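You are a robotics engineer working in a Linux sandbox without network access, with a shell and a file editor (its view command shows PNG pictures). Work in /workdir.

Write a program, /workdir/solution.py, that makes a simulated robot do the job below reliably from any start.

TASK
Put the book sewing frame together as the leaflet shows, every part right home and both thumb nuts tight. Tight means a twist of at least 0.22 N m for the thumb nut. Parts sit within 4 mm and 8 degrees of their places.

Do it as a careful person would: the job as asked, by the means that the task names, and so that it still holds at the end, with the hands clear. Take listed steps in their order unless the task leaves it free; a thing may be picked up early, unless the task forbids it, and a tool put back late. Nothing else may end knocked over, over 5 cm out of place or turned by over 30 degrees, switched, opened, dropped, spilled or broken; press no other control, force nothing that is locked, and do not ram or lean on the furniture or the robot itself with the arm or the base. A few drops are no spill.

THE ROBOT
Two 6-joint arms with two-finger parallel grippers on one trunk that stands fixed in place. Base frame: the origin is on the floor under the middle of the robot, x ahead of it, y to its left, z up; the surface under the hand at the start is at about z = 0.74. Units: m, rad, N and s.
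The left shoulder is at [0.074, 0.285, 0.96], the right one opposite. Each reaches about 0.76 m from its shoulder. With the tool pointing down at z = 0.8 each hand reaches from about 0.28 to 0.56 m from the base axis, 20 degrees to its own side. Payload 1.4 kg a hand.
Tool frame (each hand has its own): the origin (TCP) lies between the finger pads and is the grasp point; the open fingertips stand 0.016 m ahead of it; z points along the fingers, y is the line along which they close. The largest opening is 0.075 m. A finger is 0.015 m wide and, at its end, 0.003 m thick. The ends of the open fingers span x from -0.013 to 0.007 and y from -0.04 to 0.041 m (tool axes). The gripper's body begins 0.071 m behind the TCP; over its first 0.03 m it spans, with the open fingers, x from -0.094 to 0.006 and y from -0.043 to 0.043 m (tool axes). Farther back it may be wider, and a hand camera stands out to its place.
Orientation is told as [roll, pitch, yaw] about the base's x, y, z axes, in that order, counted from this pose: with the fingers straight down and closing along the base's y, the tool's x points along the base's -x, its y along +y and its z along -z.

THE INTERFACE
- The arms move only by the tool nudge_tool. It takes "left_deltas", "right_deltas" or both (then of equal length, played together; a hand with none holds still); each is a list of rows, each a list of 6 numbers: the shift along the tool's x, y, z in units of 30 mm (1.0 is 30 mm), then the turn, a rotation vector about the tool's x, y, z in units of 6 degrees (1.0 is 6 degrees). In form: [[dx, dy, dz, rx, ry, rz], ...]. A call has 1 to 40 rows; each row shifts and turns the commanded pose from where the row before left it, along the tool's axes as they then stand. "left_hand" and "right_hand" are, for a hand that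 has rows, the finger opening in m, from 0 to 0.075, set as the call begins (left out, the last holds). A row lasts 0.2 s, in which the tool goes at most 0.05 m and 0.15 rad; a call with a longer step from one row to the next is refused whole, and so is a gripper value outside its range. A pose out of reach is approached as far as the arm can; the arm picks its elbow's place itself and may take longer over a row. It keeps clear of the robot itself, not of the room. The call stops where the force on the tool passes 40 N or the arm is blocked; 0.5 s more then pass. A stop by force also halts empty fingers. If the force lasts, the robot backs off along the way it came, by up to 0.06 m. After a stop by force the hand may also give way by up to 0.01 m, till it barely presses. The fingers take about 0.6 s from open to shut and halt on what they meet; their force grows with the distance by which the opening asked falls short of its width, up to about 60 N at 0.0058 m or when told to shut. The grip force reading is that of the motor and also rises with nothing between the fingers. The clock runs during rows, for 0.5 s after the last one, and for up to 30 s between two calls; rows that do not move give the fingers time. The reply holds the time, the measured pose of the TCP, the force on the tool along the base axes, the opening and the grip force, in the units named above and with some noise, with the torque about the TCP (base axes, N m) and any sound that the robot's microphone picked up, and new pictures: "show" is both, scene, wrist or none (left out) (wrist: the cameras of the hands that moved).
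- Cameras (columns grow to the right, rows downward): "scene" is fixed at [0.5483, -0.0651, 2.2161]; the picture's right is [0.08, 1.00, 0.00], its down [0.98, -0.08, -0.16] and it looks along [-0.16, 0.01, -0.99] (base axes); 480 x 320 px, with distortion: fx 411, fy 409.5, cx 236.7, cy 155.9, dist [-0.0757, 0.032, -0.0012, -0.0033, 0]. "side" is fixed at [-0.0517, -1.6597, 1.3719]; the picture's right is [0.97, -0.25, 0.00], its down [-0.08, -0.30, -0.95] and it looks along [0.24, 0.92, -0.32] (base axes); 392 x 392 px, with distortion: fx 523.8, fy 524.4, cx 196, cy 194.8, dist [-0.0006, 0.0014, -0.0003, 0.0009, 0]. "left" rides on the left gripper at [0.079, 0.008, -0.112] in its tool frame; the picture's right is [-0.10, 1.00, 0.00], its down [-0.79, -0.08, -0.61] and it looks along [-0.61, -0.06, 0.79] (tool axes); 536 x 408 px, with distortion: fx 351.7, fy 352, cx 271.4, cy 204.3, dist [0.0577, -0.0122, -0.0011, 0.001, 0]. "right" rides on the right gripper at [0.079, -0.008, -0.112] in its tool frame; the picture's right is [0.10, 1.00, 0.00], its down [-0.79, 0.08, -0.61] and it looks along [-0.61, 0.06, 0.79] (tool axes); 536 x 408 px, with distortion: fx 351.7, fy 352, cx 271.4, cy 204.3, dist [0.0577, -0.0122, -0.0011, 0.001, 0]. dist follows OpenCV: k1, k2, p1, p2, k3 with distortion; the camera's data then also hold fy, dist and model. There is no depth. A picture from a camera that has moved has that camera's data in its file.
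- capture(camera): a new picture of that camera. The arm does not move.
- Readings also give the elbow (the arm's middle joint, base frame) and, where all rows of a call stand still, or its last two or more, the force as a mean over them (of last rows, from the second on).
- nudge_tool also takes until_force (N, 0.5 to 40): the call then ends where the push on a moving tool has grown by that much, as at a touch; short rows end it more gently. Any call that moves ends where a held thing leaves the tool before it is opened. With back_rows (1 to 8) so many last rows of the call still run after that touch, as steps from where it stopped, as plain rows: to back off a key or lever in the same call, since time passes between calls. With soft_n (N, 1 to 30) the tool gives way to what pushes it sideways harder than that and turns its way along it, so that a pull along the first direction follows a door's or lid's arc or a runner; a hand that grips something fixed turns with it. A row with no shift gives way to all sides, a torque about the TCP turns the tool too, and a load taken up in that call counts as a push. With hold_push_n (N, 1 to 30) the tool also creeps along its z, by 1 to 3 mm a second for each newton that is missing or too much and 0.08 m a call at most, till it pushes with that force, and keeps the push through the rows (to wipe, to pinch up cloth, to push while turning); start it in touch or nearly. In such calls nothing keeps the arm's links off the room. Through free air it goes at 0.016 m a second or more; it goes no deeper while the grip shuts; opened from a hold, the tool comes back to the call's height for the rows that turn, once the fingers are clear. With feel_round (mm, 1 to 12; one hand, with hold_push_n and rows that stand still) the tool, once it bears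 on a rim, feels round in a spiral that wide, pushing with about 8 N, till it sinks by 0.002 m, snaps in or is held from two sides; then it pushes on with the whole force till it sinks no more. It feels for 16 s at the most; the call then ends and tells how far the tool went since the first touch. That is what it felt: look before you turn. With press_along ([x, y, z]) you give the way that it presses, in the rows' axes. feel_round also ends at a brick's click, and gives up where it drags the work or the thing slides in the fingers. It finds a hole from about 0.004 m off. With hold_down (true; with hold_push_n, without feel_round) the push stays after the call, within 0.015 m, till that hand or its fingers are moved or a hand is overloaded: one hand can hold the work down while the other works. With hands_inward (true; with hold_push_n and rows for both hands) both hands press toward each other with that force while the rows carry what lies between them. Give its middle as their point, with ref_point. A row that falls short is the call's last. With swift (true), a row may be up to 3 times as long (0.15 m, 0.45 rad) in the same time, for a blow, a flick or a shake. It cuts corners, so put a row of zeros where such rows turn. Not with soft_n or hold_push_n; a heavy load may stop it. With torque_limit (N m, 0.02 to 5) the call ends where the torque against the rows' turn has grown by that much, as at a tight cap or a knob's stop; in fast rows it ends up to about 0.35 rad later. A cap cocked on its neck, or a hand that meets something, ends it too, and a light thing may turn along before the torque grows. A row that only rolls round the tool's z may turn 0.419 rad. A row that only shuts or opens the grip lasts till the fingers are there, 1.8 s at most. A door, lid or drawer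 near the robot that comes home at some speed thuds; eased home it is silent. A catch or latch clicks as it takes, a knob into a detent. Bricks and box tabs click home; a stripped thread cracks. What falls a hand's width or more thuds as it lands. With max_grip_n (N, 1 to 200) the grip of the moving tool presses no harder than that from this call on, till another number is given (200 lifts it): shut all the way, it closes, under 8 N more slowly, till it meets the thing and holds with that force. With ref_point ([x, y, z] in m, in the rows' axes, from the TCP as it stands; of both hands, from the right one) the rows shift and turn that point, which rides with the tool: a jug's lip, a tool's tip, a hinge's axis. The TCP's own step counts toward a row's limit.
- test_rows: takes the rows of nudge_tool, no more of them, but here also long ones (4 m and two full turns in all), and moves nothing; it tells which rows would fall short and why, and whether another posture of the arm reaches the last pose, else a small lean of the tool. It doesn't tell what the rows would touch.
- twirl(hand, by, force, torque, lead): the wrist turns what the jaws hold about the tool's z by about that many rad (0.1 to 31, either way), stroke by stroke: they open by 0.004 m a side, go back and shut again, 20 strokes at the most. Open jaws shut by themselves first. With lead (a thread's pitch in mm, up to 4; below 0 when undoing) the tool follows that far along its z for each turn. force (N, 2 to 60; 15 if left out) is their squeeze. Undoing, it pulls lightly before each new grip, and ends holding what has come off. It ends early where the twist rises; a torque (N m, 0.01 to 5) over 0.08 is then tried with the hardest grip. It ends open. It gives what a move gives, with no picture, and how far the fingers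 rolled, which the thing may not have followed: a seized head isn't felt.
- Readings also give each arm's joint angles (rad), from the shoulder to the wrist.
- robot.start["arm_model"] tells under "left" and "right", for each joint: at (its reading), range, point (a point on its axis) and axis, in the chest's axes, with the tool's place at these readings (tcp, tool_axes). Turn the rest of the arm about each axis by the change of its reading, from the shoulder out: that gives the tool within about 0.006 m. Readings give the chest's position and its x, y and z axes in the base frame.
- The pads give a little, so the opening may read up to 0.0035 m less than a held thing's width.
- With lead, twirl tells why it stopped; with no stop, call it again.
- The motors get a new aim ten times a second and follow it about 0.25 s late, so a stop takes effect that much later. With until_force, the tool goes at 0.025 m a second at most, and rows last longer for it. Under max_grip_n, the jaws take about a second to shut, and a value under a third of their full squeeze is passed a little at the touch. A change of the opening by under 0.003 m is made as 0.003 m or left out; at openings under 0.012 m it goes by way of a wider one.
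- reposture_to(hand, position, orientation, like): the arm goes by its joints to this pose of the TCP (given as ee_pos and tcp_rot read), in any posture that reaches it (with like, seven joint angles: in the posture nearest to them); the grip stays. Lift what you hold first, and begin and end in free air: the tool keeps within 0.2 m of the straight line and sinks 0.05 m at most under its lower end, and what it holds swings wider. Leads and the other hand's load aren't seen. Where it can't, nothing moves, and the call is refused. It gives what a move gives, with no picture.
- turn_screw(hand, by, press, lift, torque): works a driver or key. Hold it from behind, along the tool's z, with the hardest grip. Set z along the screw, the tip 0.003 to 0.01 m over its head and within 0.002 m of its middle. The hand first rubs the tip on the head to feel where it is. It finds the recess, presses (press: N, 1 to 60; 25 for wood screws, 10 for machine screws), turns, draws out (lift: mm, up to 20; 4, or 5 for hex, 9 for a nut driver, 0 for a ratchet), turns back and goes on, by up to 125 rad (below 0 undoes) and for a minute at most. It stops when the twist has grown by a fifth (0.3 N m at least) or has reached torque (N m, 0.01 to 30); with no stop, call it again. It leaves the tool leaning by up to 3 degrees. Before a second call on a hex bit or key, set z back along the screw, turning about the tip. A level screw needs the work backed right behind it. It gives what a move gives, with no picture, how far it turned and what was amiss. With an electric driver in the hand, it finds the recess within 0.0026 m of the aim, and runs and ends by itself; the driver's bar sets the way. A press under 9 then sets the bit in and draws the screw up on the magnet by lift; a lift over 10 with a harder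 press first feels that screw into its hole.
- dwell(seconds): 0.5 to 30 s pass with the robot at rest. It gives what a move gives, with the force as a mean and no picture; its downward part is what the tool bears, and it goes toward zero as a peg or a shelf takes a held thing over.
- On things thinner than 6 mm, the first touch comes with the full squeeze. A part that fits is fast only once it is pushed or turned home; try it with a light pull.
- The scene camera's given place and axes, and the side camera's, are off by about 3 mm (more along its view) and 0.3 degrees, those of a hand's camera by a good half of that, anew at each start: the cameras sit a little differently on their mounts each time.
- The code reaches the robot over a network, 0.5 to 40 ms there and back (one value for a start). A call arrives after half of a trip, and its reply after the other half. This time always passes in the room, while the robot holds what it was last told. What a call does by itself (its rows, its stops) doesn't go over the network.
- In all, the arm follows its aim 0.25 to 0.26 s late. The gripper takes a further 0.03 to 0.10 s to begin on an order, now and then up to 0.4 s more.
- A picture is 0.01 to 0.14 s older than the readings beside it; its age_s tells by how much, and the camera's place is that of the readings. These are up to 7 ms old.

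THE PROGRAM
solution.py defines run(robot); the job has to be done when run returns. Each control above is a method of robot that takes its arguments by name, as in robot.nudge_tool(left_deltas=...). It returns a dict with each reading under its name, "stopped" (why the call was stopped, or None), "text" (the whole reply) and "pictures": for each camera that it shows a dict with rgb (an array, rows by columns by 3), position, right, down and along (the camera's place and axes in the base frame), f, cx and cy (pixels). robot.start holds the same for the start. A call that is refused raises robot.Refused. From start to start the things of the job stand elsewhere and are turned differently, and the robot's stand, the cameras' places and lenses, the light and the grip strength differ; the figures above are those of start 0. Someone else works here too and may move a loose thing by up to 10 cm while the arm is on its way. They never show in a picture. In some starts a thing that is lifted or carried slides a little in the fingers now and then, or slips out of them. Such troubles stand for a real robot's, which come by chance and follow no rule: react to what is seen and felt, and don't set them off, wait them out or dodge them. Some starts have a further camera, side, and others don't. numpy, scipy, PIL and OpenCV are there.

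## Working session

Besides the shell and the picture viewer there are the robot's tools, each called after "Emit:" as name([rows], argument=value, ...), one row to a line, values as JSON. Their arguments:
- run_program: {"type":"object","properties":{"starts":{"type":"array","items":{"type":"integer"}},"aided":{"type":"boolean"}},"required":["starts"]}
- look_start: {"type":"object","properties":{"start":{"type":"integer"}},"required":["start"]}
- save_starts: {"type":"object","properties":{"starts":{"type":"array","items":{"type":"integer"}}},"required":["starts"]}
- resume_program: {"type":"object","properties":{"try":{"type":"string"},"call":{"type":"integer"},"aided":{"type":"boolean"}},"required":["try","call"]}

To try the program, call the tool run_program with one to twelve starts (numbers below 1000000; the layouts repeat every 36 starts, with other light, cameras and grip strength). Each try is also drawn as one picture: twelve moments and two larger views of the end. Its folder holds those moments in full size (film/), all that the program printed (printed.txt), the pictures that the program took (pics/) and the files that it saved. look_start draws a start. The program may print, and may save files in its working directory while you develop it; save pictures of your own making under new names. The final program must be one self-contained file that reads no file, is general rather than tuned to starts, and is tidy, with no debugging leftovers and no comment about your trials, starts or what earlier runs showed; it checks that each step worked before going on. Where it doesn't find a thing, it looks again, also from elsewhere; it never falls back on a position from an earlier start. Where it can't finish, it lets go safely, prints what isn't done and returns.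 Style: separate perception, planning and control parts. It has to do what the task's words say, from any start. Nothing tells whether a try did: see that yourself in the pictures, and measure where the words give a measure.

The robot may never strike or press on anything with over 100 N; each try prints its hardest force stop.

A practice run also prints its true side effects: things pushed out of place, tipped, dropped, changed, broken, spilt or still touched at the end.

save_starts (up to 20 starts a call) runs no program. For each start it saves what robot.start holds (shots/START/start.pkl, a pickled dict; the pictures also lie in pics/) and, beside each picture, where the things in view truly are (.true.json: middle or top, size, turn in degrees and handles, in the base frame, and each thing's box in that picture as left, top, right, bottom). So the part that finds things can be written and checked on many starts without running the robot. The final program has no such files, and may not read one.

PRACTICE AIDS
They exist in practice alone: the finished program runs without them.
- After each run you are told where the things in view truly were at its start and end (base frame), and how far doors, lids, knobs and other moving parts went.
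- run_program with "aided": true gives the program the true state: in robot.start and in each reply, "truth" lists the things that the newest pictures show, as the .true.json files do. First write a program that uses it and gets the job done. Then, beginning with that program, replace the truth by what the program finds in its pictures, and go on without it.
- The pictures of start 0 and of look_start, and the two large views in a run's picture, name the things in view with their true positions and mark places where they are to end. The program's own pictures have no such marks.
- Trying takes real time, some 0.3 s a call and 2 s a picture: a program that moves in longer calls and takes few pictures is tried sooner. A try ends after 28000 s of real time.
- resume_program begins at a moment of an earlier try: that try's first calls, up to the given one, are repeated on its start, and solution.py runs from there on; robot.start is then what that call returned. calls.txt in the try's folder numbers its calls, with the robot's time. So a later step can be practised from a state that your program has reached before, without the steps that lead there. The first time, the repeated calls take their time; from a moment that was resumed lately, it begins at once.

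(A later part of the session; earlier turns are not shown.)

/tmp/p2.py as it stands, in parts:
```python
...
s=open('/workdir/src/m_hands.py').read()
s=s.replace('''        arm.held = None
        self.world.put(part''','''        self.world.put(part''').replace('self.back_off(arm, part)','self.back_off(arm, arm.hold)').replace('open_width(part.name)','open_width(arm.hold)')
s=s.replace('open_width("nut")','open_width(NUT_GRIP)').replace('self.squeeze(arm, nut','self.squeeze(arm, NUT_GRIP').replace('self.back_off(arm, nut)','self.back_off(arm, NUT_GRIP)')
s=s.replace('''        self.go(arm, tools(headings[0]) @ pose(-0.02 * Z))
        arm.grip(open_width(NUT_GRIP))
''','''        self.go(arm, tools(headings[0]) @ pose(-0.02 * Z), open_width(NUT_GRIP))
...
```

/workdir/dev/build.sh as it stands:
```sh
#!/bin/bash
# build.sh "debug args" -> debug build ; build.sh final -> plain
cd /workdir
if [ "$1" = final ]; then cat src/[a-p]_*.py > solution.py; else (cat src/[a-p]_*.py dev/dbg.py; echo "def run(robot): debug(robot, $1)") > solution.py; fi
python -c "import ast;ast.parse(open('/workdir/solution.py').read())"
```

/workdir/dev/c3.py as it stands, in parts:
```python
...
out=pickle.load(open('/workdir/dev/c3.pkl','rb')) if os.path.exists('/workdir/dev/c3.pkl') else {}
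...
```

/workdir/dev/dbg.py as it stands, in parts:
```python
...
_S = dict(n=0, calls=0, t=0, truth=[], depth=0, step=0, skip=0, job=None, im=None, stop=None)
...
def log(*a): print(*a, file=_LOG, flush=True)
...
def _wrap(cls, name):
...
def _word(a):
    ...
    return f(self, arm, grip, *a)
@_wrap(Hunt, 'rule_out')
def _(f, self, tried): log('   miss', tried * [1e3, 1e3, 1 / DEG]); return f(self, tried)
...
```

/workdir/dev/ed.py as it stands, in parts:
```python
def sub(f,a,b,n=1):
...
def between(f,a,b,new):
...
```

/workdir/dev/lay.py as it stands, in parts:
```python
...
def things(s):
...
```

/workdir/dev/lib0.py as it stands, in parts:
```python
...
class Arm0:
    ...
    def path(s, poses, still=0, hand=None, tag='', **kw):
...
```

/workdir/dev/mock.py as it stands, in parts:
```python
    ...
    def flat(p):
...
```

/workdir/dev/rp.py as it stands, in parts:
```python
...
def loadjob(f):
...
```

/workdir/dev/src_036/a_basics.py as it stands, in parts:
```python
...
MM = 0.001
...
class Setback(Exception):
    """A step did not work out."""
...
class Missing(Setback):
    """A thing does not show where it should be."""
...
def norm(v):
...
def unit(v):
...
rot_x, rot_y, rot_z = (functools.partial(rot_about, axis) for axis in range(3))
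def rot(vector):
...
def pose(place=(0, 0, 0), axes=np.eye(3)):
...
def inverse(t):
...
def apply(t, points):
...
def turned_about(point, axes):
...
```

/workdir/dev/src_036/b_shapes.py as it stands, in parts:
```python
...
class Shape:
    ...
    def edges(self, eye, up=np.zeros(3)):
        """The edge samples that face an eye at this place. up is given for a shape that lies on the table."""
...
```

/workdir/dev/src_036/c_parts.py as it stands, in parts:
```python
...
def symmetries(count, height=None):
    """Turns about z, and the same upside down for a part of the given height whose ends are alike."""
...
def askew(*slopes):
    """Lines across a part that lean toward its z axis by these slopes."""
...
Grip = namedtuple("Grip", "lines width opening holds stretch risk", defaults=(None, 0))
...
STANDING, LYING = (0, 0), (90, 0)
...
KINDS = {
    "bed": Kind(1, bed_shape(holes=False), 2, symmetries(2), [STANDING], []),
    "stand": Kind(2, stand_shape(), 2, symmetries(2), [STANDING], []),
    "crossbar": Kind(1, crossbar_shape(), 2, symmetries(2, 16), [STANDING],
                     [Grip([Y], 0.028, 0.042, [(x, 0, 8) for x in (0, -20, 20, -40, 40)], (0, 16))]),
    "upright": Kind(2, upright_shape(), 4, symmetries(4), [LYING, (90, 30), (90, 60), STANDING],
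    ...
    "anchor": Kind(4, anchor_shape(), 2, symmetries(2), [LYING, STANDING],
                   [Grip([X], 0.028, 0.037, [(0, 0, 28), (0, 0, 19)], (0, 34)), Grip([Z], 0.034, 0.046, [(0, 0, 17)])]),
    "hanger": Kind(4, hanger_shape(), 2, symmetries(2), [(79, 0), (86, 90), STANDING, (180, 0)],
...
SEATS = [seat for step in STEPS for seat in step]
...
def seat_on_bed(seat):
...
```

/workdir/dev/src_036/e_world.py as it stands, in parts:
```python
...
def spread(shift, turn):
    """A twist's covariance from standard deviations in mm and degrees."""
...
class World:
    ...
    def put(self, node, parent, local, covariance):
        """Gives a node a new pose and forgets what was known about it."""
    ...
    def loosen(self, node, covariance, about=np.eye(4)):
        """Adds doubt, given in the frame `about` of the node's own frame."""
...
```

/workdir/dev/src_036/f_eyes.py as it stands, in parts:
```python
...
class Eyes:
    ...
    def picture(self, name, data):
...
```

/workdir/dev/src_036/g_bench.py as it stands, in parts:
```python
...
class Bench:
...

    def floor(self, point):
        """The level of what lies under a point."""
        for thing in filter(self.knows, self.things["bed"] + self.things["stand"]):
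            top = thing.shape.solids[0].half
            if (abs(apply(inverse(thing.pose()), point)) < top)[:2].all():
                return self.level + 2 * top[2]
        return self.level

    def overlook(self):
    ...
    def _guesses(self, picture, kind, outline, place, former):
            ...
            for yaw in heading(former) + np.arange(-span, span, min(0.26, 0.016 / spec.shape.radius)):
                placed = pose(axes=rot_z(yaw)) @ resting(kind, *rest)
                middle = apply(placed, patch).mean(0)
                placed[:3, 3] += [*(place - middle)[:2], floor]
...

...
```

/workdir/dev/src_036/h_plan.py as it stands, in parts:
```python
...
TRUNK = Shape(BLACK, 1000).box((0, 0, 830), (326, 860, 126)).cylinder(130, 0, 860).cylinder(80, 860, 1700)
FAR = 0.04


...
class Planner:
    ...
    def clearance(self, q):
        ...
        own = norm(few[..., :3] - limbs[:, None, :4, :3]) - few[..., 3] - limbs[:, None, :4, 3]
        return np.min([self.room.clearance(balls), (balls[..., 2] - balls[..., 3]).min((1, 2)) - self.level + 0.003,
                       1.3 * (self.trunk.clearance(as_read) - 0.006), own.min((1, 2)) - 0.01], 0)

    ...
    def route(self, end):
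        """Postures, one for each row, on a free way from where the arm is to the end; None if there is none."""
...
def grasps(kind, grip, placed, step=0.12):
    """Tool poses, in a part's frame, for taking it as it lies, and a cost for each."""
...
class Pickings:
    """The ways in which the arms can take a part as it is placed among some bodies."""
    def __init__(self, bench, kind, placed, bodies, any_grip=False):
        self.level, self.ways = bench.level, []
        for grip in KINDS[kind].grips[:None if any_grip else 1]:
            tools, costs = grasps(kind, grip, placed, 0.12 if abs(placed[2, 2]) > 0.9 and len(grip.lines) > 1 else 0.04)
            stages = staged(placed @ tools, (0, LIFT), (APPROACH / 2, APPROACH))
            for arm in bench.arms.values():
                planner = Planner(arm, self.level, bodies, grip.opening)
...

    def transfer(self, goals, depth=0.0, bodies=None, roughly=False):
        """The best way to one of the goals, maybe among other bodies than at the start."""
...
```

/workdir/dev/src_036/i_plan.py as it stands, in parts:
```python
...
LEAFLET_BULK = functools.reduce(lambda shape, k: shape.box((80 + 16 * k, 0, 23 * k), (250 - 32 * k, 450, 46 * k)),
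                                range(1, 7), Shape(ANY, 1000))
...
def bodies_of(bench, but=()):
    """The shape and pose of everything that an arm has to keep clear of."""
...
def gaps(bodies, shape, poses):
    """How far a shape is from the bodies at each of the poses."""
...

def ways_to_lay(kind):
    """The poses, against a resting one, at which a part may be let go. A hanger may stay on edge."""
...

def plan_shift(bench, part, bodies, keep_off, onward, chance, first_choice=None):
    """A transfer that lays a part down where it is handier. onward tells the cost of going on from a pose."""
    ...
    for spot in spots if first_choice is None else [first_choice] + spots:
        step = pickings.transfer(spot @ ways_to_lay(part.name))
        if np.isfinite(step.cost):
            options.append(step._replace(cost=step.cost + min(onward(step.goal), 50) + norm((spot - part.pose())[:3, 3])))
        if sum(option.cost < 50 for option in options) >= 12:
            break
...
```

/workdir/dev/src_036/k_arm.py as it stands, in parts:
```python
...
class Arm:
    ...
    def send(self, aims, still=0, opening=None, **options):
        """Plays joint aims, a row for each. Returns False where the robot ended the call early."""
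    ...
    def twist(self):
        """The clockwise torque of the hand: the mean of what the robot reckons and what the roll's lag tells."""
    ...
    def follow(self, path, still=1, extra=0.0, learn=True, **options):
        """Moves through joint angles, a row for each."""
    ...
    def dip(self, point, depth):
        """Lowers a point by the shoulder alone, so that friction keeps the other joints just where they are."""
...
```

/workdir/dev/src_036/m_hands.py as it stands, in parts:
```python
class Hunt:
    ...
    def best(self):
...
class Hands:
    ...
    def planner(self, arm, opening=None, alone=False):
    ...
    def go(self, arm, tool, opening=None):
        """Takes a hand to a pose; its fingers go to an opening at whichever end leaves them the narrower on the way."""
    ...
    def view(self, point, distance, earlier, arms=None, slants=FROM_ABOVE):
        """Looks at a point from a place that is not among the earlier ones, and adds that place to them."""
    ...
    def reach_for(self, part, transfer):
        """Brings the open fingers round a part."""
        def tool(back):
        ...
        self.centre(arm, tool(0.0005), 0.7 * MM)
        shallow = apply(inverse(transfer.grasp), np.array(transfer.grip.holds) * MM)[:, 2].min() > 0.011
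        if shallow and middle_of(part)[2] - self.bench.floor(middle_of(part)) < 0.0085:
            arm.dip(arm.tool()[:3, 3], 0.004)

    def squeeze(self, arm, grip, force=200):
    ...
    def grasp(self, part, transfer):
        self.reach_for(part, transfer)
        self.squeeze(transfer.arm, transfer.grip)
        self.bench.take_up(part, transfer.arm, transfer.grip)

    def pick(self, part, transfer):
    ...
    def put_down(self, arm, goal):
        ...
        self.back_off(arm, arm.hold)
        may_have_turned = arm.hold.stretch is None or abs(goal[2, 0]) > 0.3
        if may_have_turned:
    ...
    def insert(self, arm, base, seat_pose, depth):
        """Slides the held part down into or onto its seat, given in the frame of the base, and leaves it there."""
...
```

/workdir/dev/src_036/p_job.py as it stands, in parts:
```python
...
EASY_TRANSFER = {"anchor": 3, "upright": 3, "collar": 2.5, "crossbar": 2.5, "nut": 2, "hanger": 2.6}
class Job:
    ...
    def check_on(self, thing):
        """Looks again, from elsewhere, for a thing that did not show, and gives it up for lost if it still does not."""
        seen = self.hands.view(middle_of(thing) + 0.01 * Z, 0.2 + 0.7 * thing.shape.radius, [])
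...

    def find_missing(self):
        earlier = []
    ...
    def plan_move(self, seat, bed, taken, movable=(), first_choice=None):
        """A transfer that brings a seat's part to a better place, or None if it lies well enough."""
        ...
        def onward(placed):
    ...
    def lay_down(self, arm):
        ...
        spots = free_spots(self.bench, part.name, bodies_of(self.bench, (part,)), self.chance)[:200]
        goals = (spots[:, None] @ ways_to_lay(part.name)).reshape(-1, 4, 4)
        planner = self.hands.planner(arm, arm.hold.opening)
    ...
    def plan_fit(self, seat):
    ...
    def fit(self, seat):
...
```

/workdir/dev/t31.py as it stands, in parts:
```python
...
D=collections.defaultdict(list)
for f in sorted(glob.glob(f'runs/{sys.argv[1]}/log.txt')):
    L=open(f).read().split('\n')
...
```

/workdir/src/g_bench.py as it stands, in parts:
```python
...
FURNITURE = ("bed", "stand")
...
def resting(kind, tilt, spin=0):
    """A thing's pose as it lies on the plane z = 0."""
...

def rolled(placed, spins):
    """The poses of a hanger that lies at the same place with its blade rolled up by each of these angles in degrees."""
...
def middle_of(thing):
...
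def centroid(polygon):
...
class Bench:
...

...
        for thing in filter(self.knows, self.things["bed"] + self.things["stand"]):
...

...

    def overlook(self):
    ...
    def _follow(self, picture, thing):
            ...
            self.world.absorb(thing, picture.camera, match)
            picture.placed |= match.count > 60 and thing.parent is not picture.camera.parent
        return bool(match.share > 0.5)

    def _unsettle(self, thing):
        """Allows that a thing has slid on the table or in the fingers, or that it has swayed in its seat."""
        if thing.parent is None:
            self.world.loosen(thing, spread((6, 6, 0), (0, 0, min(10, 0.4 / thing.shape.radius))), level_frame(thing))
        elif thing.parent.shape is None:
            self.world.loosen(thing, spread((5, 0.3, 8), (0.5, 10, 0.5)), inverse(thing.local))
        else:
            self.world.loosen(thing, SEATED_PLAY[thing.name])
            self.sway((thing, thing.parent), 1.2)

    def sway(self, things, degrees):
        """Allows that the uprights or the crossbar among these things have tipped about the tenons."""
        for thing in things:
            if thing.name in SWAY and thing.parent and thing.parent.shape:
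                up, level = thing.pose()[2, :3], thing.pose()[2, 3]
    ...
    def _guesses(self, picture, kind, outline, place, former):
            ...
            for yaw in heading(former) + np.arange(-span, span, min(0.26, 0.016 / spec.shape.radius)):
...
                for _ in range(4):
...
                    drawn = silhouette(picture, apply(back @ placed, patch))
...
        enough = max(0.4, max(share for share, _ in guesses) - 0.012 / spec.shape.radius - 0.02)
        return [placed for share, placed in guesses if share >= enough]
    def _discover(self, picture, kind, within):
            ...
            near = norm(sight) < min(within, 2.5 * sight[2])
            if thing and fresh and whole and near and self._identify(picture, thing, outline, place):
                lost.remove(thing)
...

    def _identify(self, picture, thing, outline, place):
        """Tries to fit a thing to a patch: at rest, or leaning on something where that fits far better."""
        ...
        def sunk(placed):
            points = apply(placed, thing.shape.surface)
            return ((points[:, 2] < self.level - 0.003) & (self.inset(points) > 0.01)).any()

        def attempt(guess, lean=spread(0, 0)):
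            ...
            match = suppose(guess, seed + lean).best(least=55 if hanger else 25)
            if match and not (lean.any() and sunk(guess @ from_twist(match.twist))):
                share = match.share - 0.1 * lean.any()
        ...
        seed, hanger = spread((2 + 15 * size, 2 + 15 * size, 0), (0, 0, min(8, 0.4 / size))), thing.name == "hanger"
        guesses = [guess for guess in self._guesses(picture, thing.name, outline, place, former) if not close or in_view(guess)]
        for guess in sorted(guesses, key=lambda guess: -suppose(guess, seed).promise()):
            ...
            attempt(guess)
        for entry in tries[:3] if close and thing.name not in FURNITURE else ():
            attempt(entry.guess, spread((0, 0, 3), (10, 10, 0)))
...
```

```bash
cd /workdir && cp -r src dev/src_036 && cat > /tmp/e1.py <<'E'
import sys; sys.path.insert(0,'dev')
from ed import sub, between
f='src/g_bench.py'
sub(f,'''    def floor(self, point):
        """The level of what lies under a point."""
        for thing in filter(self.knows, self.things["bed"] + self.things["stand"]):
            top = thing.shape.solids[0].half
            if (abs(apply(inverse(thing.pose()), point)) < top)[:2].all():
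                return self.level + 2 * top[2]
        return self.level
''','''    def floor(self, points):
        """The level of what lies under points, well inside its edges."""
        levels = np.full(np.shape(points)[:-1], self.level)
        for thing in filter(self.knows, self.things["bed"] + self.things["stand"]):
            half = thing.shape.solids[0].half
            levels += 2 * half[2] * (abs(apply(inverse(thing.pose()), points)) < half - 0.003)[..., :2].all(-1)
        return levels[()]

    def settled(self, shape, placed):
        """Where a thing comes to rest that sinks from a level pose, and tips along its length if it meets an edge."""
        points, length = apply(placed, shape.surface), placed[:3, np.ptp(shape.surface, axis=0).argmax()]
        tips = np.linspace(-1, 1, 61) if np.ptp(self.floor(points)) else [0]
        turns = np.array([turned_about(points.mean(0), rot(tip * abs(tip) * np.cross(length, Z))) for tip in tips])
        moved = apply(turns, points)
        rises = (self.floor(moved) - moved[..., 2]).max(1)
        return pose(rises.min() * Z) @ turns[rises.argmin()] @ placed
''')
between(f,'''                placed = pose(axes=rot_z(yaw)) @ resting(kind, *rest)
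                middle''','''        enough = max''','''                flat = pose(axes=rot_z(yaw)) @ resting(kind, *rest)
                middle = apply(flat, patch).mean(0)
                flat[:3, 3] += on_level(picture, centroid(outline), floor + middle[2])[0] - middle
                for _ in range(4):
                    placed = self.settled(spec.shape, flat)
                    drawn = silhouette(picture, apply(back @ placed, patch))
                    wanted, got = on_level(picture, [centroid(outline), centroid(drawn)], apply(placed, patch)[:, 2].mean())
                    flat[:3, 3] += wanted - got
                guesses[rest, yaw, round(placed[2, 3], 2)] = overlap(drawn, outline), placed
''')
E
cat dev/ed.py; python /tmp/e1.py; sed -n '/def _guesses/,/def _discover/p' src/g_bench.py
```

```text
def sub(f,a,b,n=1):
    f='/workdir/'+f; s=open(f).read(); assert a in s,(f,a); open(f,'w').write(s.replace(a,b,n))
def between(f,a,b,new):
    f='/workdir/'+f; s=open(f).read(); i=s.index(a); j=s.index(b,i) if b else len(s); open(f,'w').write(s[:i]+new+s[j:])
    def _guesses(self, picture, kind, outline, place, former):
        """The resting poses in which a thing would fill a patch's outline, turned as little as may be from the former."""
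        spec, back, guesses = KINDS[kind], inverse(picture.camera.pose()), [(0, None)]
        above, patch = on_level(picture, centroid(outline), self.level + 0.035)[0], spec.shape.patch
        for rest, floor in itertools.product(spec.rests, {self.level, self.floor(above)}):
            span = math.pi / (spec.turns if rest[0] % 180 == 0 else 1)
            for yaw in heading(former) + np.arange(-span, span, min(0.26, 0.016 / spec.shape.radius)):
                flat = pose(axes=rot_z(yaw)) @ resting(kind, *rest)
                middle = apply(flat, patch).mean(0)
                flat[:3, 3] += on_level(picture, centroid(outline), floor + middle[2])[0] - middle
                for _ in range(4):
                    placed = self.settled(spec.shape, flat)
                    drawn = silhouette(picture, apply(back @ placed, patch))
                    wanted, got = on_level(picture, [centroid(outline), centroid(drawn)], apply(placed, patch)[:, 2].mean())
                    flat[:3, 3] += wanted - got
                guesses[rest, yaw, round(placed[2, 3], 2)] = overlap(drawn, outline), placed
        enough = max(0.4, max(share for share, _ in guesses) - 0.012 / spec.shape.radius - 0.02)
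        return [placed for share, placed in guesses if share >= enough]

    def _discover(self, picture, kind, within):
```

```bash
cd /workdir && cat > /tmp/e2.py <<'E'
import sys; sys.path.insert(0,'dev')
from ed import sub, between
f='src/g_bench.py'
sub(f,'''def _guesses(self, picture, kind, outline, place, former):''','''def _guesses(self, picture, kind, outline, former):''')
sub(f,'''inverse(picture.camera.pose()), [(0, None)]''','''inverse(picture.camera.pose()), {}''')
sub(f,'''max(share for share, _ in guesses) - 0.012''','''max(share for share, _ in guesses.values()) - 0.012''')
sub(f,'''for share, placed in guesses if share''','''for share, placed in guesses.values() if share''')
sub(f,'''self._identify(picture, thing, outline, place)''','''self._identify(picture, thing, outline)''')
sub(f,'''def _identify(self, picture, thing, outline, place):''','''def _identify(self, picture, thing, outline):''')
sub(f,'''thing.name, outline, place, former)''','''thing.name, outline, former)''')
sub(f,'''            return ((points[:, 2] < self.level - 0.003) & (self.inset(points) > 0.01)).any()''',
'''            return ((points[:, 2] < self.floor(points) - 0.003) & (self.inset(points) > 0.01)).any()''')
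sub(f,'''if match and not (lean.any() and sunk(''','''if match and not (may_lean and sunk(''')
sub(f,'''        guesses = [guess for guess in self._guesses(''','''        may_lean = close and thing.name not in FURNITURE
        guesses = [guess for guess in self._guesses(''')
sub(f,'''tries[:3] if close and thing.name not in FURNITURE else ():''','''tries[:3] if may_lean else ():''')
sub(f,'''            picture.placed |= match.count > 60 and thing.parent is not picture.camera.parent
        return bool(match.share > 0.5)
''','''            picture.placed |= match.count > 60 and thing.parent is not picture.camera.parent
        if 0.5 < match.share < 0.9 and thing.name == "crossbar" and thing.parent is not self.bed:
            self._seek_lengthwise(picture, thing)
        return bool(match.share > 0.5)

    def _seek_lengthwise(self, picture, bar):
        """Tries the crossbar at other places along its length, where its edges and slots fit nearly as well."""
        start, doubt, options = bar.local, self.world.doubt(bar, picture.camera) + spread((7, 0, 0), 0), [(0, 0)]
        for shift in np.arange(-6, 7) * 0.018:
            bar.local = start @ pose(shift * X)
            if match := self.eyes.fit(picture, bar, doubt).best():
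                shift += match.twist[0]
                options.append((match.score, 0) if abs(shift) < 0.003 else (match.score - 8, shift))
        _, shift = max(options)
        bar.local = start @ pose(shift * X)
        self.world.loosen(bar, spread((3 * bool(shift), 0, 0), 0))
''')
f='src/m_hands.py'
sub(f,'''        shallow = apply(inverse(transfer.grasp), np.array(transfer.grip.holds) * MM)[:, 2].min() > 0.011
        if shallow and middle_of(part)[2] - self.bench.floor(middle_of(part)) < 0.0085:
            arm.dip(arm.tool()[:3, 3], 0.004)
''','')
sub(f,'''        self.reach_for(part, transfer)
        self.squeeze(transfer.arm, transfer.grip)
        self.bench.take_up(part, transfer.arm, transfer.grip)
''','''        """Shuts the fingers on a part; if it lies very low, with their tips sliding over what it lies on."""
        arm, grip = transfer.arm, transfer.grip
        self.reach_for(part, transfer)
        shallow = apply(inverse(transfer.grasp), np.array(grip.holds) * MM)[:, 2].min() > 0.009
        if shallow and middle_of(part)[2] - self.bench.floor(middle_of(part)) < 0.0085:
            arm.dip(arm.tool()[:3, 3], 0.005 + abs(arm.tool()[2, 1]) * grip.opening / 2)
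            arm.send([], 3, opening=0)
        try:
            self.squeeze(arm, grip)
        except Setback:
            raise Missing(part)
        self.bench.take_up(part, arm, grip)
''')
sub(f,'''arm.hold.stretch is None or abs(goal[2, 0]) > 0.3''','''arm.hold.stretch is None or upset(part.name, goal)''')
f='src/g_bench.py'
sub(f,'''def rolled(placed, spins):''','''def upset(kind, placed):
    """Whether a part lies otherwise than in the first of its rests."""
    ups = (resting(kind, *KINDS[kind].rests[0]) @ KINDS[kind].symmetries)[:, 2, :3]
    return (ups @ placed[2, :3]).max() < 0.95


def rolled(placed, spins):''')
f='src/p_job.py'
between(f,'''        """Looks again, from elsewhere, for a thing''','''    def find_missing''','''        """Gives up for lost a thing that did not show: a loose part at once, the rest after a look from elsewhere."""
        loose = thing.parent is None and thing.name not in FURNITURE
        seen = {} if loose else self.hands.view(middle_of(thing) + 0.01 * Z, 0.2 + 0.7 * thing.shape.radius, [])
        if not seen.get(thing):
            carried = thing.parent in self.bench.things["stand"] + [self.bench.bed] and not seen.get(thing.parent)
            self.bench.lose(thing.parent if carried else thing)

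''')
sub(f,'ways_to_lay(part.name)','ways_to_lay(part)')
f='src/i_plan.py'
between(f,'def ways_to_lay','def plan_shift','''def ways_to_lay(part):
    """The poses, against a resting one, at which a part may be let go. A hanger may stay on edge, and a squat part that
    lies on its side need only be turned so far that it falls flat."""
    spec = KINDS[part.name]
    rest = resting(part.name, *spec.rests[0])
    ways = rolled(rest, (0, 66, 90, 114)) if part.name == "hanger" else [rest]
    if spec.rests[0] == STANDING and abs(part.pose()[2, 2]) < 0.5:
        ways += [resting(part.name, tilt) for tilt in (20, 38)]
    return np.concatenate([inverse(rest) @ way @ spec.symmetries for way in ways])


''')
sub(f,'''        step = pickings.transfer(spot @ ways_to_lay(part.name))
        if np.isfinite(step.cost):
            options.append(step._replace(cost=step.cost + min(onward(step.goal), 50) + norm((spot - part.pose())[:3, 3])))
''','''        step = pickings.transfer(spot @ ways_to_lay(part))
        if np.isfinite(step.cost):
            left = step.goal if part.name == "hanger" and step.grip.stretch else spot
            cramped = (FAR - gaps(bodies, part.shape, spot[None])[0]) * (10 if step.grip.stretch else 100)
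            options.append(step._replace(cost=step.cost + min(onward(left), 50) + cramped + norm((spot - part.pose())[:3, 3])))
''')
f='src/c_parts.py'
sub(f,'''symmetries(2, 16), [STANDING],
                     [Grip([Y], 0.028, 0.042, [(x, 0, 8) for x in (0, -20, 20, -40, 40)], (0, 16))]),''','''symmetries(2, 16), [STANDING, LYING],
                     [Grip([Y], 0.028, 0.042, [(x, 0, 8) for x in (0, -20, 20, -40, 40)], (0, 16)),
                      Grip([Z], 0.016, 0.03, [(x, y, 8) for x in (0, -30, 30) for y in (-8, 8)])]),''')
E
python /tmp/e2.py && cat > dev/t32.py <<'E'
# how shallow are the usual grasps; can dropped parts be planned for
exec(open('/workdir/dev/rp.py').read())
for k,r in (('crossbar',(0,0)),('hanger',(79,0)),('nut',(0,0)),('anchor',(90,0))):
    for g in KINDS[k].grips:
        t,c=grasps(k,g,resting(k,*r))
        if len(t): print(k,g.width,np.percentile(apply(inverse(t),np.array(g.holds)*MM)[...,2].min(1),[0,25,50,75,100])*1e3)
E
python dev/t32.py
```

```text
crossbar 0.028 [-45.1 -14.9  -0.7   8.4  14.4]
hanger 0.02 [ 5.1  9.  11.4 12.5 14.1]
hanger 0.014 [ 9.5 13.1 14.9 16.6 17.8]
hanger 0.014 [ 9.3 11.8 15.  16.3 17.7]
hanger 0.022 [ 6.2 10.4 12.4 14.7 17.5]
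hanger 0.056 [ 9.3 11.8 15.1 16.5 17.9]
nut 0.036 [ 7.6  8.3  9.3 12.1 13.6]
anchor 0.028 [11.7 11.9 12.9 14.  19.3]
anchor 0.034 [13.5 14.9 16.4 17.4 18. ]
```

```bash
cd /workdir && sed -i 's/\[:, 2\].min() > 0.009/[:, 2].min() > 0.011/' src/m_hands.py && grep '^= step' runs/035_start86/log.txt | awk '{printf "%s:%s:%s ", $3,$4,$5}' && cat > dev/t32.py <<'E'
# can dropped parts be planned for?  t32.py kind [n]
exec(open('/workdir/dev/rp.py').read())
import re
kind=sys.argv[1]; N=int(sys.argv[2]) if len(sys.argv)>2 else 12
rng=np.random.default_rng(int(os.environ.get('SEED',0)))
cases=[]
for d in sorted(glob.glob('/workdir/runs/035*')):
    for m in re.finditer(rf'= step (\d+) fit {kind}@(-?\d+)',open(d+'/log.txt').read()): cases.append((d,int(m[1]),int(m[2])))
for i in range(N):
    d,n,x=cases[rng.integers(len(cases))]
    job=loadjob(f'{d}/s{n:02d}.pkl'); b=job.bench; seat=next(s for s in SEATS if s.kind==kind and s.x==x); part=job.parts[seat]
    for a in job.hands.arms: a.shunned=[]
    goal=(b.bed.pose()@seat_on_bed(seat))[:3,3]; others=[(t.shape,t.pose()) for t in b.world.things if t is not part and t.name not in FURNITURE]
    p0=middle_of(part)
    while True:
        p=p0+rng.uniform()*(goal-p0)+rng.normal(size=3)*0.05; p[2]=0.74
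        rest=dict(upright=(90,30*rng.integers(3)),anchor=(90,0),hanger=[(79,0),(86,90)][rng.integers(2)]).get(kind,[(0,0),(90,0),(90,0)][rng.integers(3)])
        R=pose(axes=rot_z(rng.uniform(0,6.28)))@resting(kind,*rest); R[:2,3]+=p[:2]-apply(R,part.shape.middle)[:2]
        P=b.settled(part.shape,R)
        if gaps(others+[(LEAFLET_BULK,b.leaflet)],part.shape,P[None])[0]>0 and b.inset(p)>0.01: break
    b.world.put(part,None,P,0); t=time.process_time(); out=[]
    info=f"{d[-3:]} {n} at {middle_of(part)*1e3} up {P[2,:3]}"
    for k in range(4):
        c=job.plan_fit(seat).cost; out.append(f'fit {c:.1f}')
        if c<=EASY_TRANSFER[kind]+1: break
        m=job.plan_move(seat,b.bed.pose(),[])
        if m is None:
            out.append('nomove' if Pickings(b,kind,part.pose(),bodies_of(b,[part]),True).ways else 'NOPICK'); break
        out.append(f'move {m.cost:.1f} w{m.grip.width} up{m.goal[2,:3]}')
        G=m.goal
        if KINDS[kind].rests[0]==STANDING and upset(kind,G):
            u=G[:3,2]*np.sign(G[2,2]); G=b.settled(part.shape,turned_about(apply(G,part.shape.middle),rot(unit(np.cross(u,Z))*math.acos(u[2])))@G)
        b.world.put(part,None,G,0)
    print('OK ' if np.isfinite(c) else 'BAD',info,*out,f'{time.process_time()-t:.0f}s',flush=True)
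E
echo; (timeout 500 python dev/t32.py anchor 10 > /tmp/o1 2>&1; timeout 200 python dev/t32.py collar 10 >> /tmp/o1 2>&1 ) & (timeout 500 python dev/t32.py upright 10 > /tmp/o2 2>&1; timeout 200 python dev/t32.py crossbar 10 >> /tmp/o2 2>&1); wait; cat /tmp/o1 /tmp/o2
```

```text
1:survey:c0 2:lay_out:c82 2:move_aside:hanger@81 2:move_aside:nut@132 2:move_aside:hanger@27 2:move_aside:nut@-132 2:move_aside:hanger@-27 2:move_aside:hanger@-81 2:move_aside:crossbar@0 3:fit:anchor@-27 4:draw_bed_near:c252 5:fit:anchor@27 6:fit:anchor@81 7:fit:anchor@-81 8:fit:upright@-132 9:fit:upright@132 10:fit:collar@132 11:fit:collar@-132 12:fit:crossbar@0 13:fit:nut@-132 14:tighten:nut@-132 15:fit:nut@132 16:tighten:nut@132 17:fit:hanger@81 18:fit:hanger@27 19:fit:hanger@-27 20:fit:hanger@-81 
BAD t93 3 at [579.1 250.  742. ] up [0. 1. 0.] fit inf NOPICK 0s
BAD t97 6 at [ 288.1 -205.3  761. ] up [ 0.   0.5 -0.8] fit inf NOPICK 0s
BAD t92 3 at [ 433.9 -248.8  767.7] up [0.  0.6 0.8] fit inf NOPICK 0s
BAD 100 3 at [557.5 173.3 768. ] up [0. 1. 0.] fit inf NOPICK 0s
OK  t74 6 at [361.   87.4 768. ] up [0. 1. 0.] fit inf move 3.4 w0.034 up[0. 1. 0.] fit 0.8 1s
OK  t74 6 at [411.6 177.1 742. ] up [0. 1. 0.] fit inf move 1.6 w0.028 up[0. 1. 0.] fit 0.8 0s
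OK  t89 6 at [ 506.1 -175.5  742. ] up [0. 1. 0.] fit inf move 2.1 w0.028 up[0. 1. 0.] fit 0.8 1s
BAD t74 6 at [345.9  64.2 754.9] up [-0.   0.6 -0.8] fit inf NOPICK 0s
OK  t93 5 at [345.1 -56.1 768. ] up [0. 1. 0.] fit inf move 3.6 w0.034 up[0. 1. 0.] fit 0.8 1s
OK  t88 5 at [ 366.3 -135.2  742. ] up [0. 1. 0.] fit inf move 1.7 w0.028 up[0. 1. 0.] fit 0.7 1s
OK  t93 10 at [ 447.2 -250.1  783. ] up [0. 1. 0.] fit 1.1 0s
OK  t97 11 at [ 293.3 -317.6  783. ] up [-0.2  1.   0. ] fit 0.6 0s
OK  t92 10 at [ 425.  -359.   782.3] up [-0.8  0.6  0. ] fit 0.5 0s
OK  100 10 at [ 426.3 -268.5  755. ] up [0. 1. 0.] fit 2.3 0s
OK  t89 11 at [ 471.6 -288.8  780.5] up [0.5 0.9 0. ] fit 1.5 0s
OK  t86 11 at [466.2 282.3 779.7] up [-0.4  0.9  0. ] fit 1.2 0s
OK  t88 10 at [ 449.6 -241.5  781.2] up [0.2 1.  0. ] fit 1.1 0s
OK  t74 10 at [ 456.5 -357.5  783. ] up [0. 1. 0.] fit 1.0 0s
OK  103 10 at [ 447.  -260.4  750. ] up [0. 0. 1.] fit 0.2 0s
OK  t74 10 at [ 449.9 -198.4  750. ] up [0. 0. 1.] fit 0.3 0s
OK  t93 8 at [436.9 184.2 777.1] up [0.9 0.5 0.1] fit 2.7 0s
OK  t93 8 at [557.  418.5 779.7] up [0.5 0.9 0.1] fit 1.7 0s
OK  t92 9 at [ 467.5 -246.1  780.9] up [ 0.9  0.5 -0. ] fit 1.4 0s
BAD t93 8 at [521.3 347.1 771. ] up [ 0.5  0.9 -0.2] fit inf NOPICK 0s
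OK  t72 8 at [463.  174.9 772.3] up [-0.   1.   0.2] fit 2.3 0s
BAD 100 9 at [ 534.7 -327.9  776.7] up [ 0.9  0.5 -0.1] fit inf nomove 1s
OK  t74 9 at [ 502.6 -365.9  781.5] up [0.9 0.5 0. ] fit 1.6 0s
OK  100 9 at [ 560.2 -506.4  753.5] up [0.9 0.5 0. ] fit 0.8 0s
OK  100 8 at [536.5 219.4 781. ] up [0.5 0.9 0. ] fit 3.7 0s
OK  t74 8 at [440.  130.6 777.8] up [-0.   1.   0.1] fit 5.0 move 3.6 w0.027 up[0. 1. 0.] fit 2.3 1s
OK  t93 12 at [344.1 -17.6 777.9] up [0.1 1.  0. ] fit inf move 3.2 w0.016 up[0.  0.6 0.8] fit 0.4 3s
OK  t93 12 at [295.   58.3 771.5] up [0.1 1.  0. ] fit inf move 3.4 w0.016 up[0.  0.6 0.8] fit 0.5 3s
OK  t92 12 at [ 445.7 -180.2  775.5] up [ 0. -0.  1.] fit 0.4 0s
OK  t93 12 at [311.3  35.8 773. ] up [-0.1  1.   0. ] fit inf move 3.2 w0.016 up[ 0.   0.6 -0.8] fit 0.5 3s
OK  t72 12 at [302.4 -32.8 766. ] up [-0.1 -0.   1. ] fit 0.4 0s
OK  t97 12 at [ 252.  -469.3  748. ] up [0. 0. 1.] fit 1.6 0s
OK  100 12 at [ 540.4 -166.   774.5] up [0.1 1.  0. ] fit inf move 3.1 w0.016 up[ 0.   0.6 -0.8] fit 0.4 2s
OK  100 12 at [ 446.8 -119.1  780. ] up [0. 1. 0.] fit inf move 3.5 w0.016 up[0.  0.6 0.8] fit 0.6 2s
OK  t97 12 at [ 242.6 -151.6  748. ] up [0. 0. 1.] fit 0.4 0s
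OK  102 12 at [313.1  35.8 754. ] up [0. 1. 0.] fit inf move 3.5 w0.016 up[0.  0.6 0.8] fit 0.6 2s
```

```bash
cd /workdir && python - <<'E'
import sys; sys.path.insert(0,'dev')
from ed import sub
sub('src/c_parts.py','''(0, 34)), Grip([Z], 0.034, 0.046, [(0, 0, 17)])]),''','''(0, 34)), Grip([Z], 0.034, 0.046, [(0, 0, 17)]),
                    Grip(askew(0.1, 0.4), 0.028, 0.048, [(0, 0, 7), (0, 0, 17), (0, 0, 27)], risk=2.5),
                    Grip(askew(0.7, 1.1, 1.8, 4), 0.04, 0.056, [(0, 0, 17)], risk=3)]),''')
sub('dev/dbg.py',"@_wrap(Hunt, 'rule_out')","""@_wrap(Hands, 'pick')
def _(f, self, part, transfer):
    rng = _S.setdefault('rng', np.random.default_rng(int(np.asarray(_S['robot'].start['pictures']['scene']['rgb']).sum()) + _S.get('seed', 0)))
    done = _S.setdefault('dropped', [])
    _S['drop'] = done.count(part) < _S.get('again', 1) and rng.uniform() < _S.get('drops', {}).get(part.name, 0) and _S['step'] >= _S.get('dropfrom', 0)
    return f(self, part, transfer)
@_wrap(Hands, 'travel')
def _(f, self, arm, q):
    path = self.planner(arm).route(q) if arm.held and _S.get('drop') and np.isfinite(q).all() else None
    if path is None: return f(self, arm, q)
    _S['drop'] = False; _S['dropped'].append(arm.held)
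    arm.follow(path[:1 + _S['rng'].integers(len(path))], still=0)
    log('  !! DROP', _word(arm.held))
    arm.grip(arm.opening + 0.008, still=2); arm.grip(0, still=1)
    raise Setback('dropped')
@_wrap(Hunt, 'rule_out')""")
E
timeout 500 python dev/t32.py anchor 20; dev/build.sh "tries=6, stop=10, drops=dict(upright=1)"
```

```text
OK  t93 3 at [579.1 250.  742. ] up [0. 1. 0.] fit inf move 4.5 w0.028 up[0. 1. 0.] fit 0.6 2s
OK  t97 6 at [ 288.1 -205.3  761. ] up [ 0.   0.5 -0.8] fit inf move 6.4 w0.028 up[0. 1. 0.] fit 1.1 4s
BAD t92 3 at [ 433.9 -248.8  767.7] up [0.  0.6 0.8] fit inf nomove 5s
OK  100 3 at [557.5 173.3 768. ] up [0. 1. 0.] fit inf move 4.1 w0.028 up[0. 1. 0.] fit 0.7 1s
OK  t74 6 at [361.   87.4 768. ] up [0. 1. 0.] fit inf move 3.5 w0.034 up[0. 1. 0.] fit 0.8 1s
OK  t74 6 at [411.6 177.1 742. ] up [0. 1. 0.] fit inf move 1.6 w0.028 up[0. 1. 0.] fit 0.8 0s
OK  t89 6 at [ 506.1 -175.5  742. ] up [0. 1. 0.] fit inf move 2.1 w0.028 up[0. 1. 0.] fit 0.8 1s
BAD t74 6 at [345.9  64.2 754.9] up [-0.   0.6 -0.8] fit inf nomove 5s
OK  t93 5 at [345.1 -56.1 768. ] up [0. 1. 0.] fit inf move 3.6 w0.034 up[0. 1. 0.] fit 0.8 2s
OK  t88 5 at [ 366.3 -135.2  742. ] up [0. 1. 0.] fit inf move 1.7 w0.028 up[0. 1. 0.] fit 0.7 1s
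BAD t86 3 at [518.6  41.4 768. ] up [0. 1. 0.] fit inf NOPICK 0s
BAD 100 3 at [646.1 120.3 768. ] up [0. 1. 0.] fit inf NOPICK 0s
BAD t89 7 at [513.3 -13.4 768. ] up [0. 1. 0.] fit inf NOPICK 0s
OK  102 5 at [384.3 -21.5 768. ] up [ 0.   1.  -0.2] fit inf move 3.8 w0.034 up[0. 1. 0.] fit 0.8 3s
BAD 103 7 at [439.  316.5 770. ] up [0. 1. 0.] fit inf NOPICK 1s
OK  102 7 at [343.  267.4 742. ] up [0. 1. 0.] fit inf move 3.8 w0.028 up[0. 1. 0.] fit 0.7 3s
OK  102 3 at [ 437.4 -122.8  758. ] up [-0.   0.5  0.8] fit inf move 5.2 w0.028 up[0. 1. 0.] fit 0.8 2s
BAD 103 6 at [ 424.2 -109.5  768. ] up [0. 1. 0.] fit inf NOPICK 1s
OK  102 6 at [418.6 226.  754.3] up [ 0.   0.6 -0.8] fit inf move 1.7 w0.028 up[0. 1. 0.] fit 0.7 1s
BAD t86 6 at [472.8 -44.4 768. ] up [0. 1. 0.] fit inf NOPICK 1s
```

```bash
cd /workdir && python - <<'E'
import sys; sys.path.insert(0,'dev')
from ed import sub, between
f='src/i_plan.py'
between(f,'def ways_to_lay','def plan_shift','''def ways_to_lay(part):
    """The poses, against a resting one, at which a part may be let go. A hanger may stay on edge, and a flat part that
    is upset need only be turned so far that it falls flat."""
    spec = KINDS[part.name]
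    rest = resting(part.name, *spec.rests[0])
    ways = rolled(rest, (0, 66, 90, 114)) if part.name == "hanger" else [rest]
    if part.name not in ("hanger", "upright") and upset(part.name, part.pose()):
        ways += [resting(part.name, spec.rests[0][0] + tilt) for tilt in (-38, 20, 38)]
    return np.concatenate([inverse(rest) @ way @ spec.symmetries for way in ways])


''')
f='src/h_plan.py'
sub(f,'''        self.level, self.ways = bench.level, []
''','''        self.level, self.ways = bench.level, []
        middle = apply(placed, KINDS[kind].shape.middle)
        if bench.floor(middle) > max(bench.level, middle[2] - 0.008):
            bodies = [(shape, pose(-BRUSH * Z) @ body) for shape, body in bodies]
''')
sub(f,'- self.level + 0.003,','- self.level + BRUSH,')
sub(f,'FAR = 0.04\n','''
# Beyond which distance things do not matter, and what the fingertips are allowed over the surface that a part lies on.
FAR, BRUSH = 0.04, 0.003
''')
E
timeout 500 python dev/t32.py anchor 20 | grep -v ^OK; dev/build.sh "tries=6, stop=10, drops=dict(upright=1)"
```

```text
BAD t97 6 at [ 288.1 -205.3  761. ] up [ 0.   0.5 -0.8] fit inf move 4.9 w0.028 up[ 0.  -0.8 -0.6] fit inf move 1.1 w0.028 up[ 0.  -0.8 -0.6] fit inf move 1.1 w0.028 up[ 0.  -0.8 -0.6] fit inf move 1.1 w0.028 up[ 0.  -0.8 -0.6] 5s
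BAD t74 6 at [345.9  64.2 754.9] up [-0.   0.6 -0.8] fit inf move 5.7 w0.028 up[ 0.   0.9 -0.3] fit inf move 1.2 w0.028 up[ 0.   0.8 -0.6] fit inf move 1.2 w0.028 up[ 0.   0.8 -0.6] fit inf move 1.0 w0.028 up[ 0.   0.8 -0.6] 7s
BAD t89 7 at [513.3 -13.4 768. ] up [0. 1. 0.] fit inf NOPICK 0s
BAD 102 6 at [418.6 226.  754.3] up [ 0.   0.6 -0.8] fit inf move 1.3 w0.028 up[ 0.   0.8 -0.6] fit inf move 1.0 w0.028 up[ 0.   0.8 -0.6] fit inf move 1.0 w0.028 up[ 0.   0.8 -0.6] fit inf move 1.1 w0.028 up[ 0.   0.8 -0.6] 9s
```

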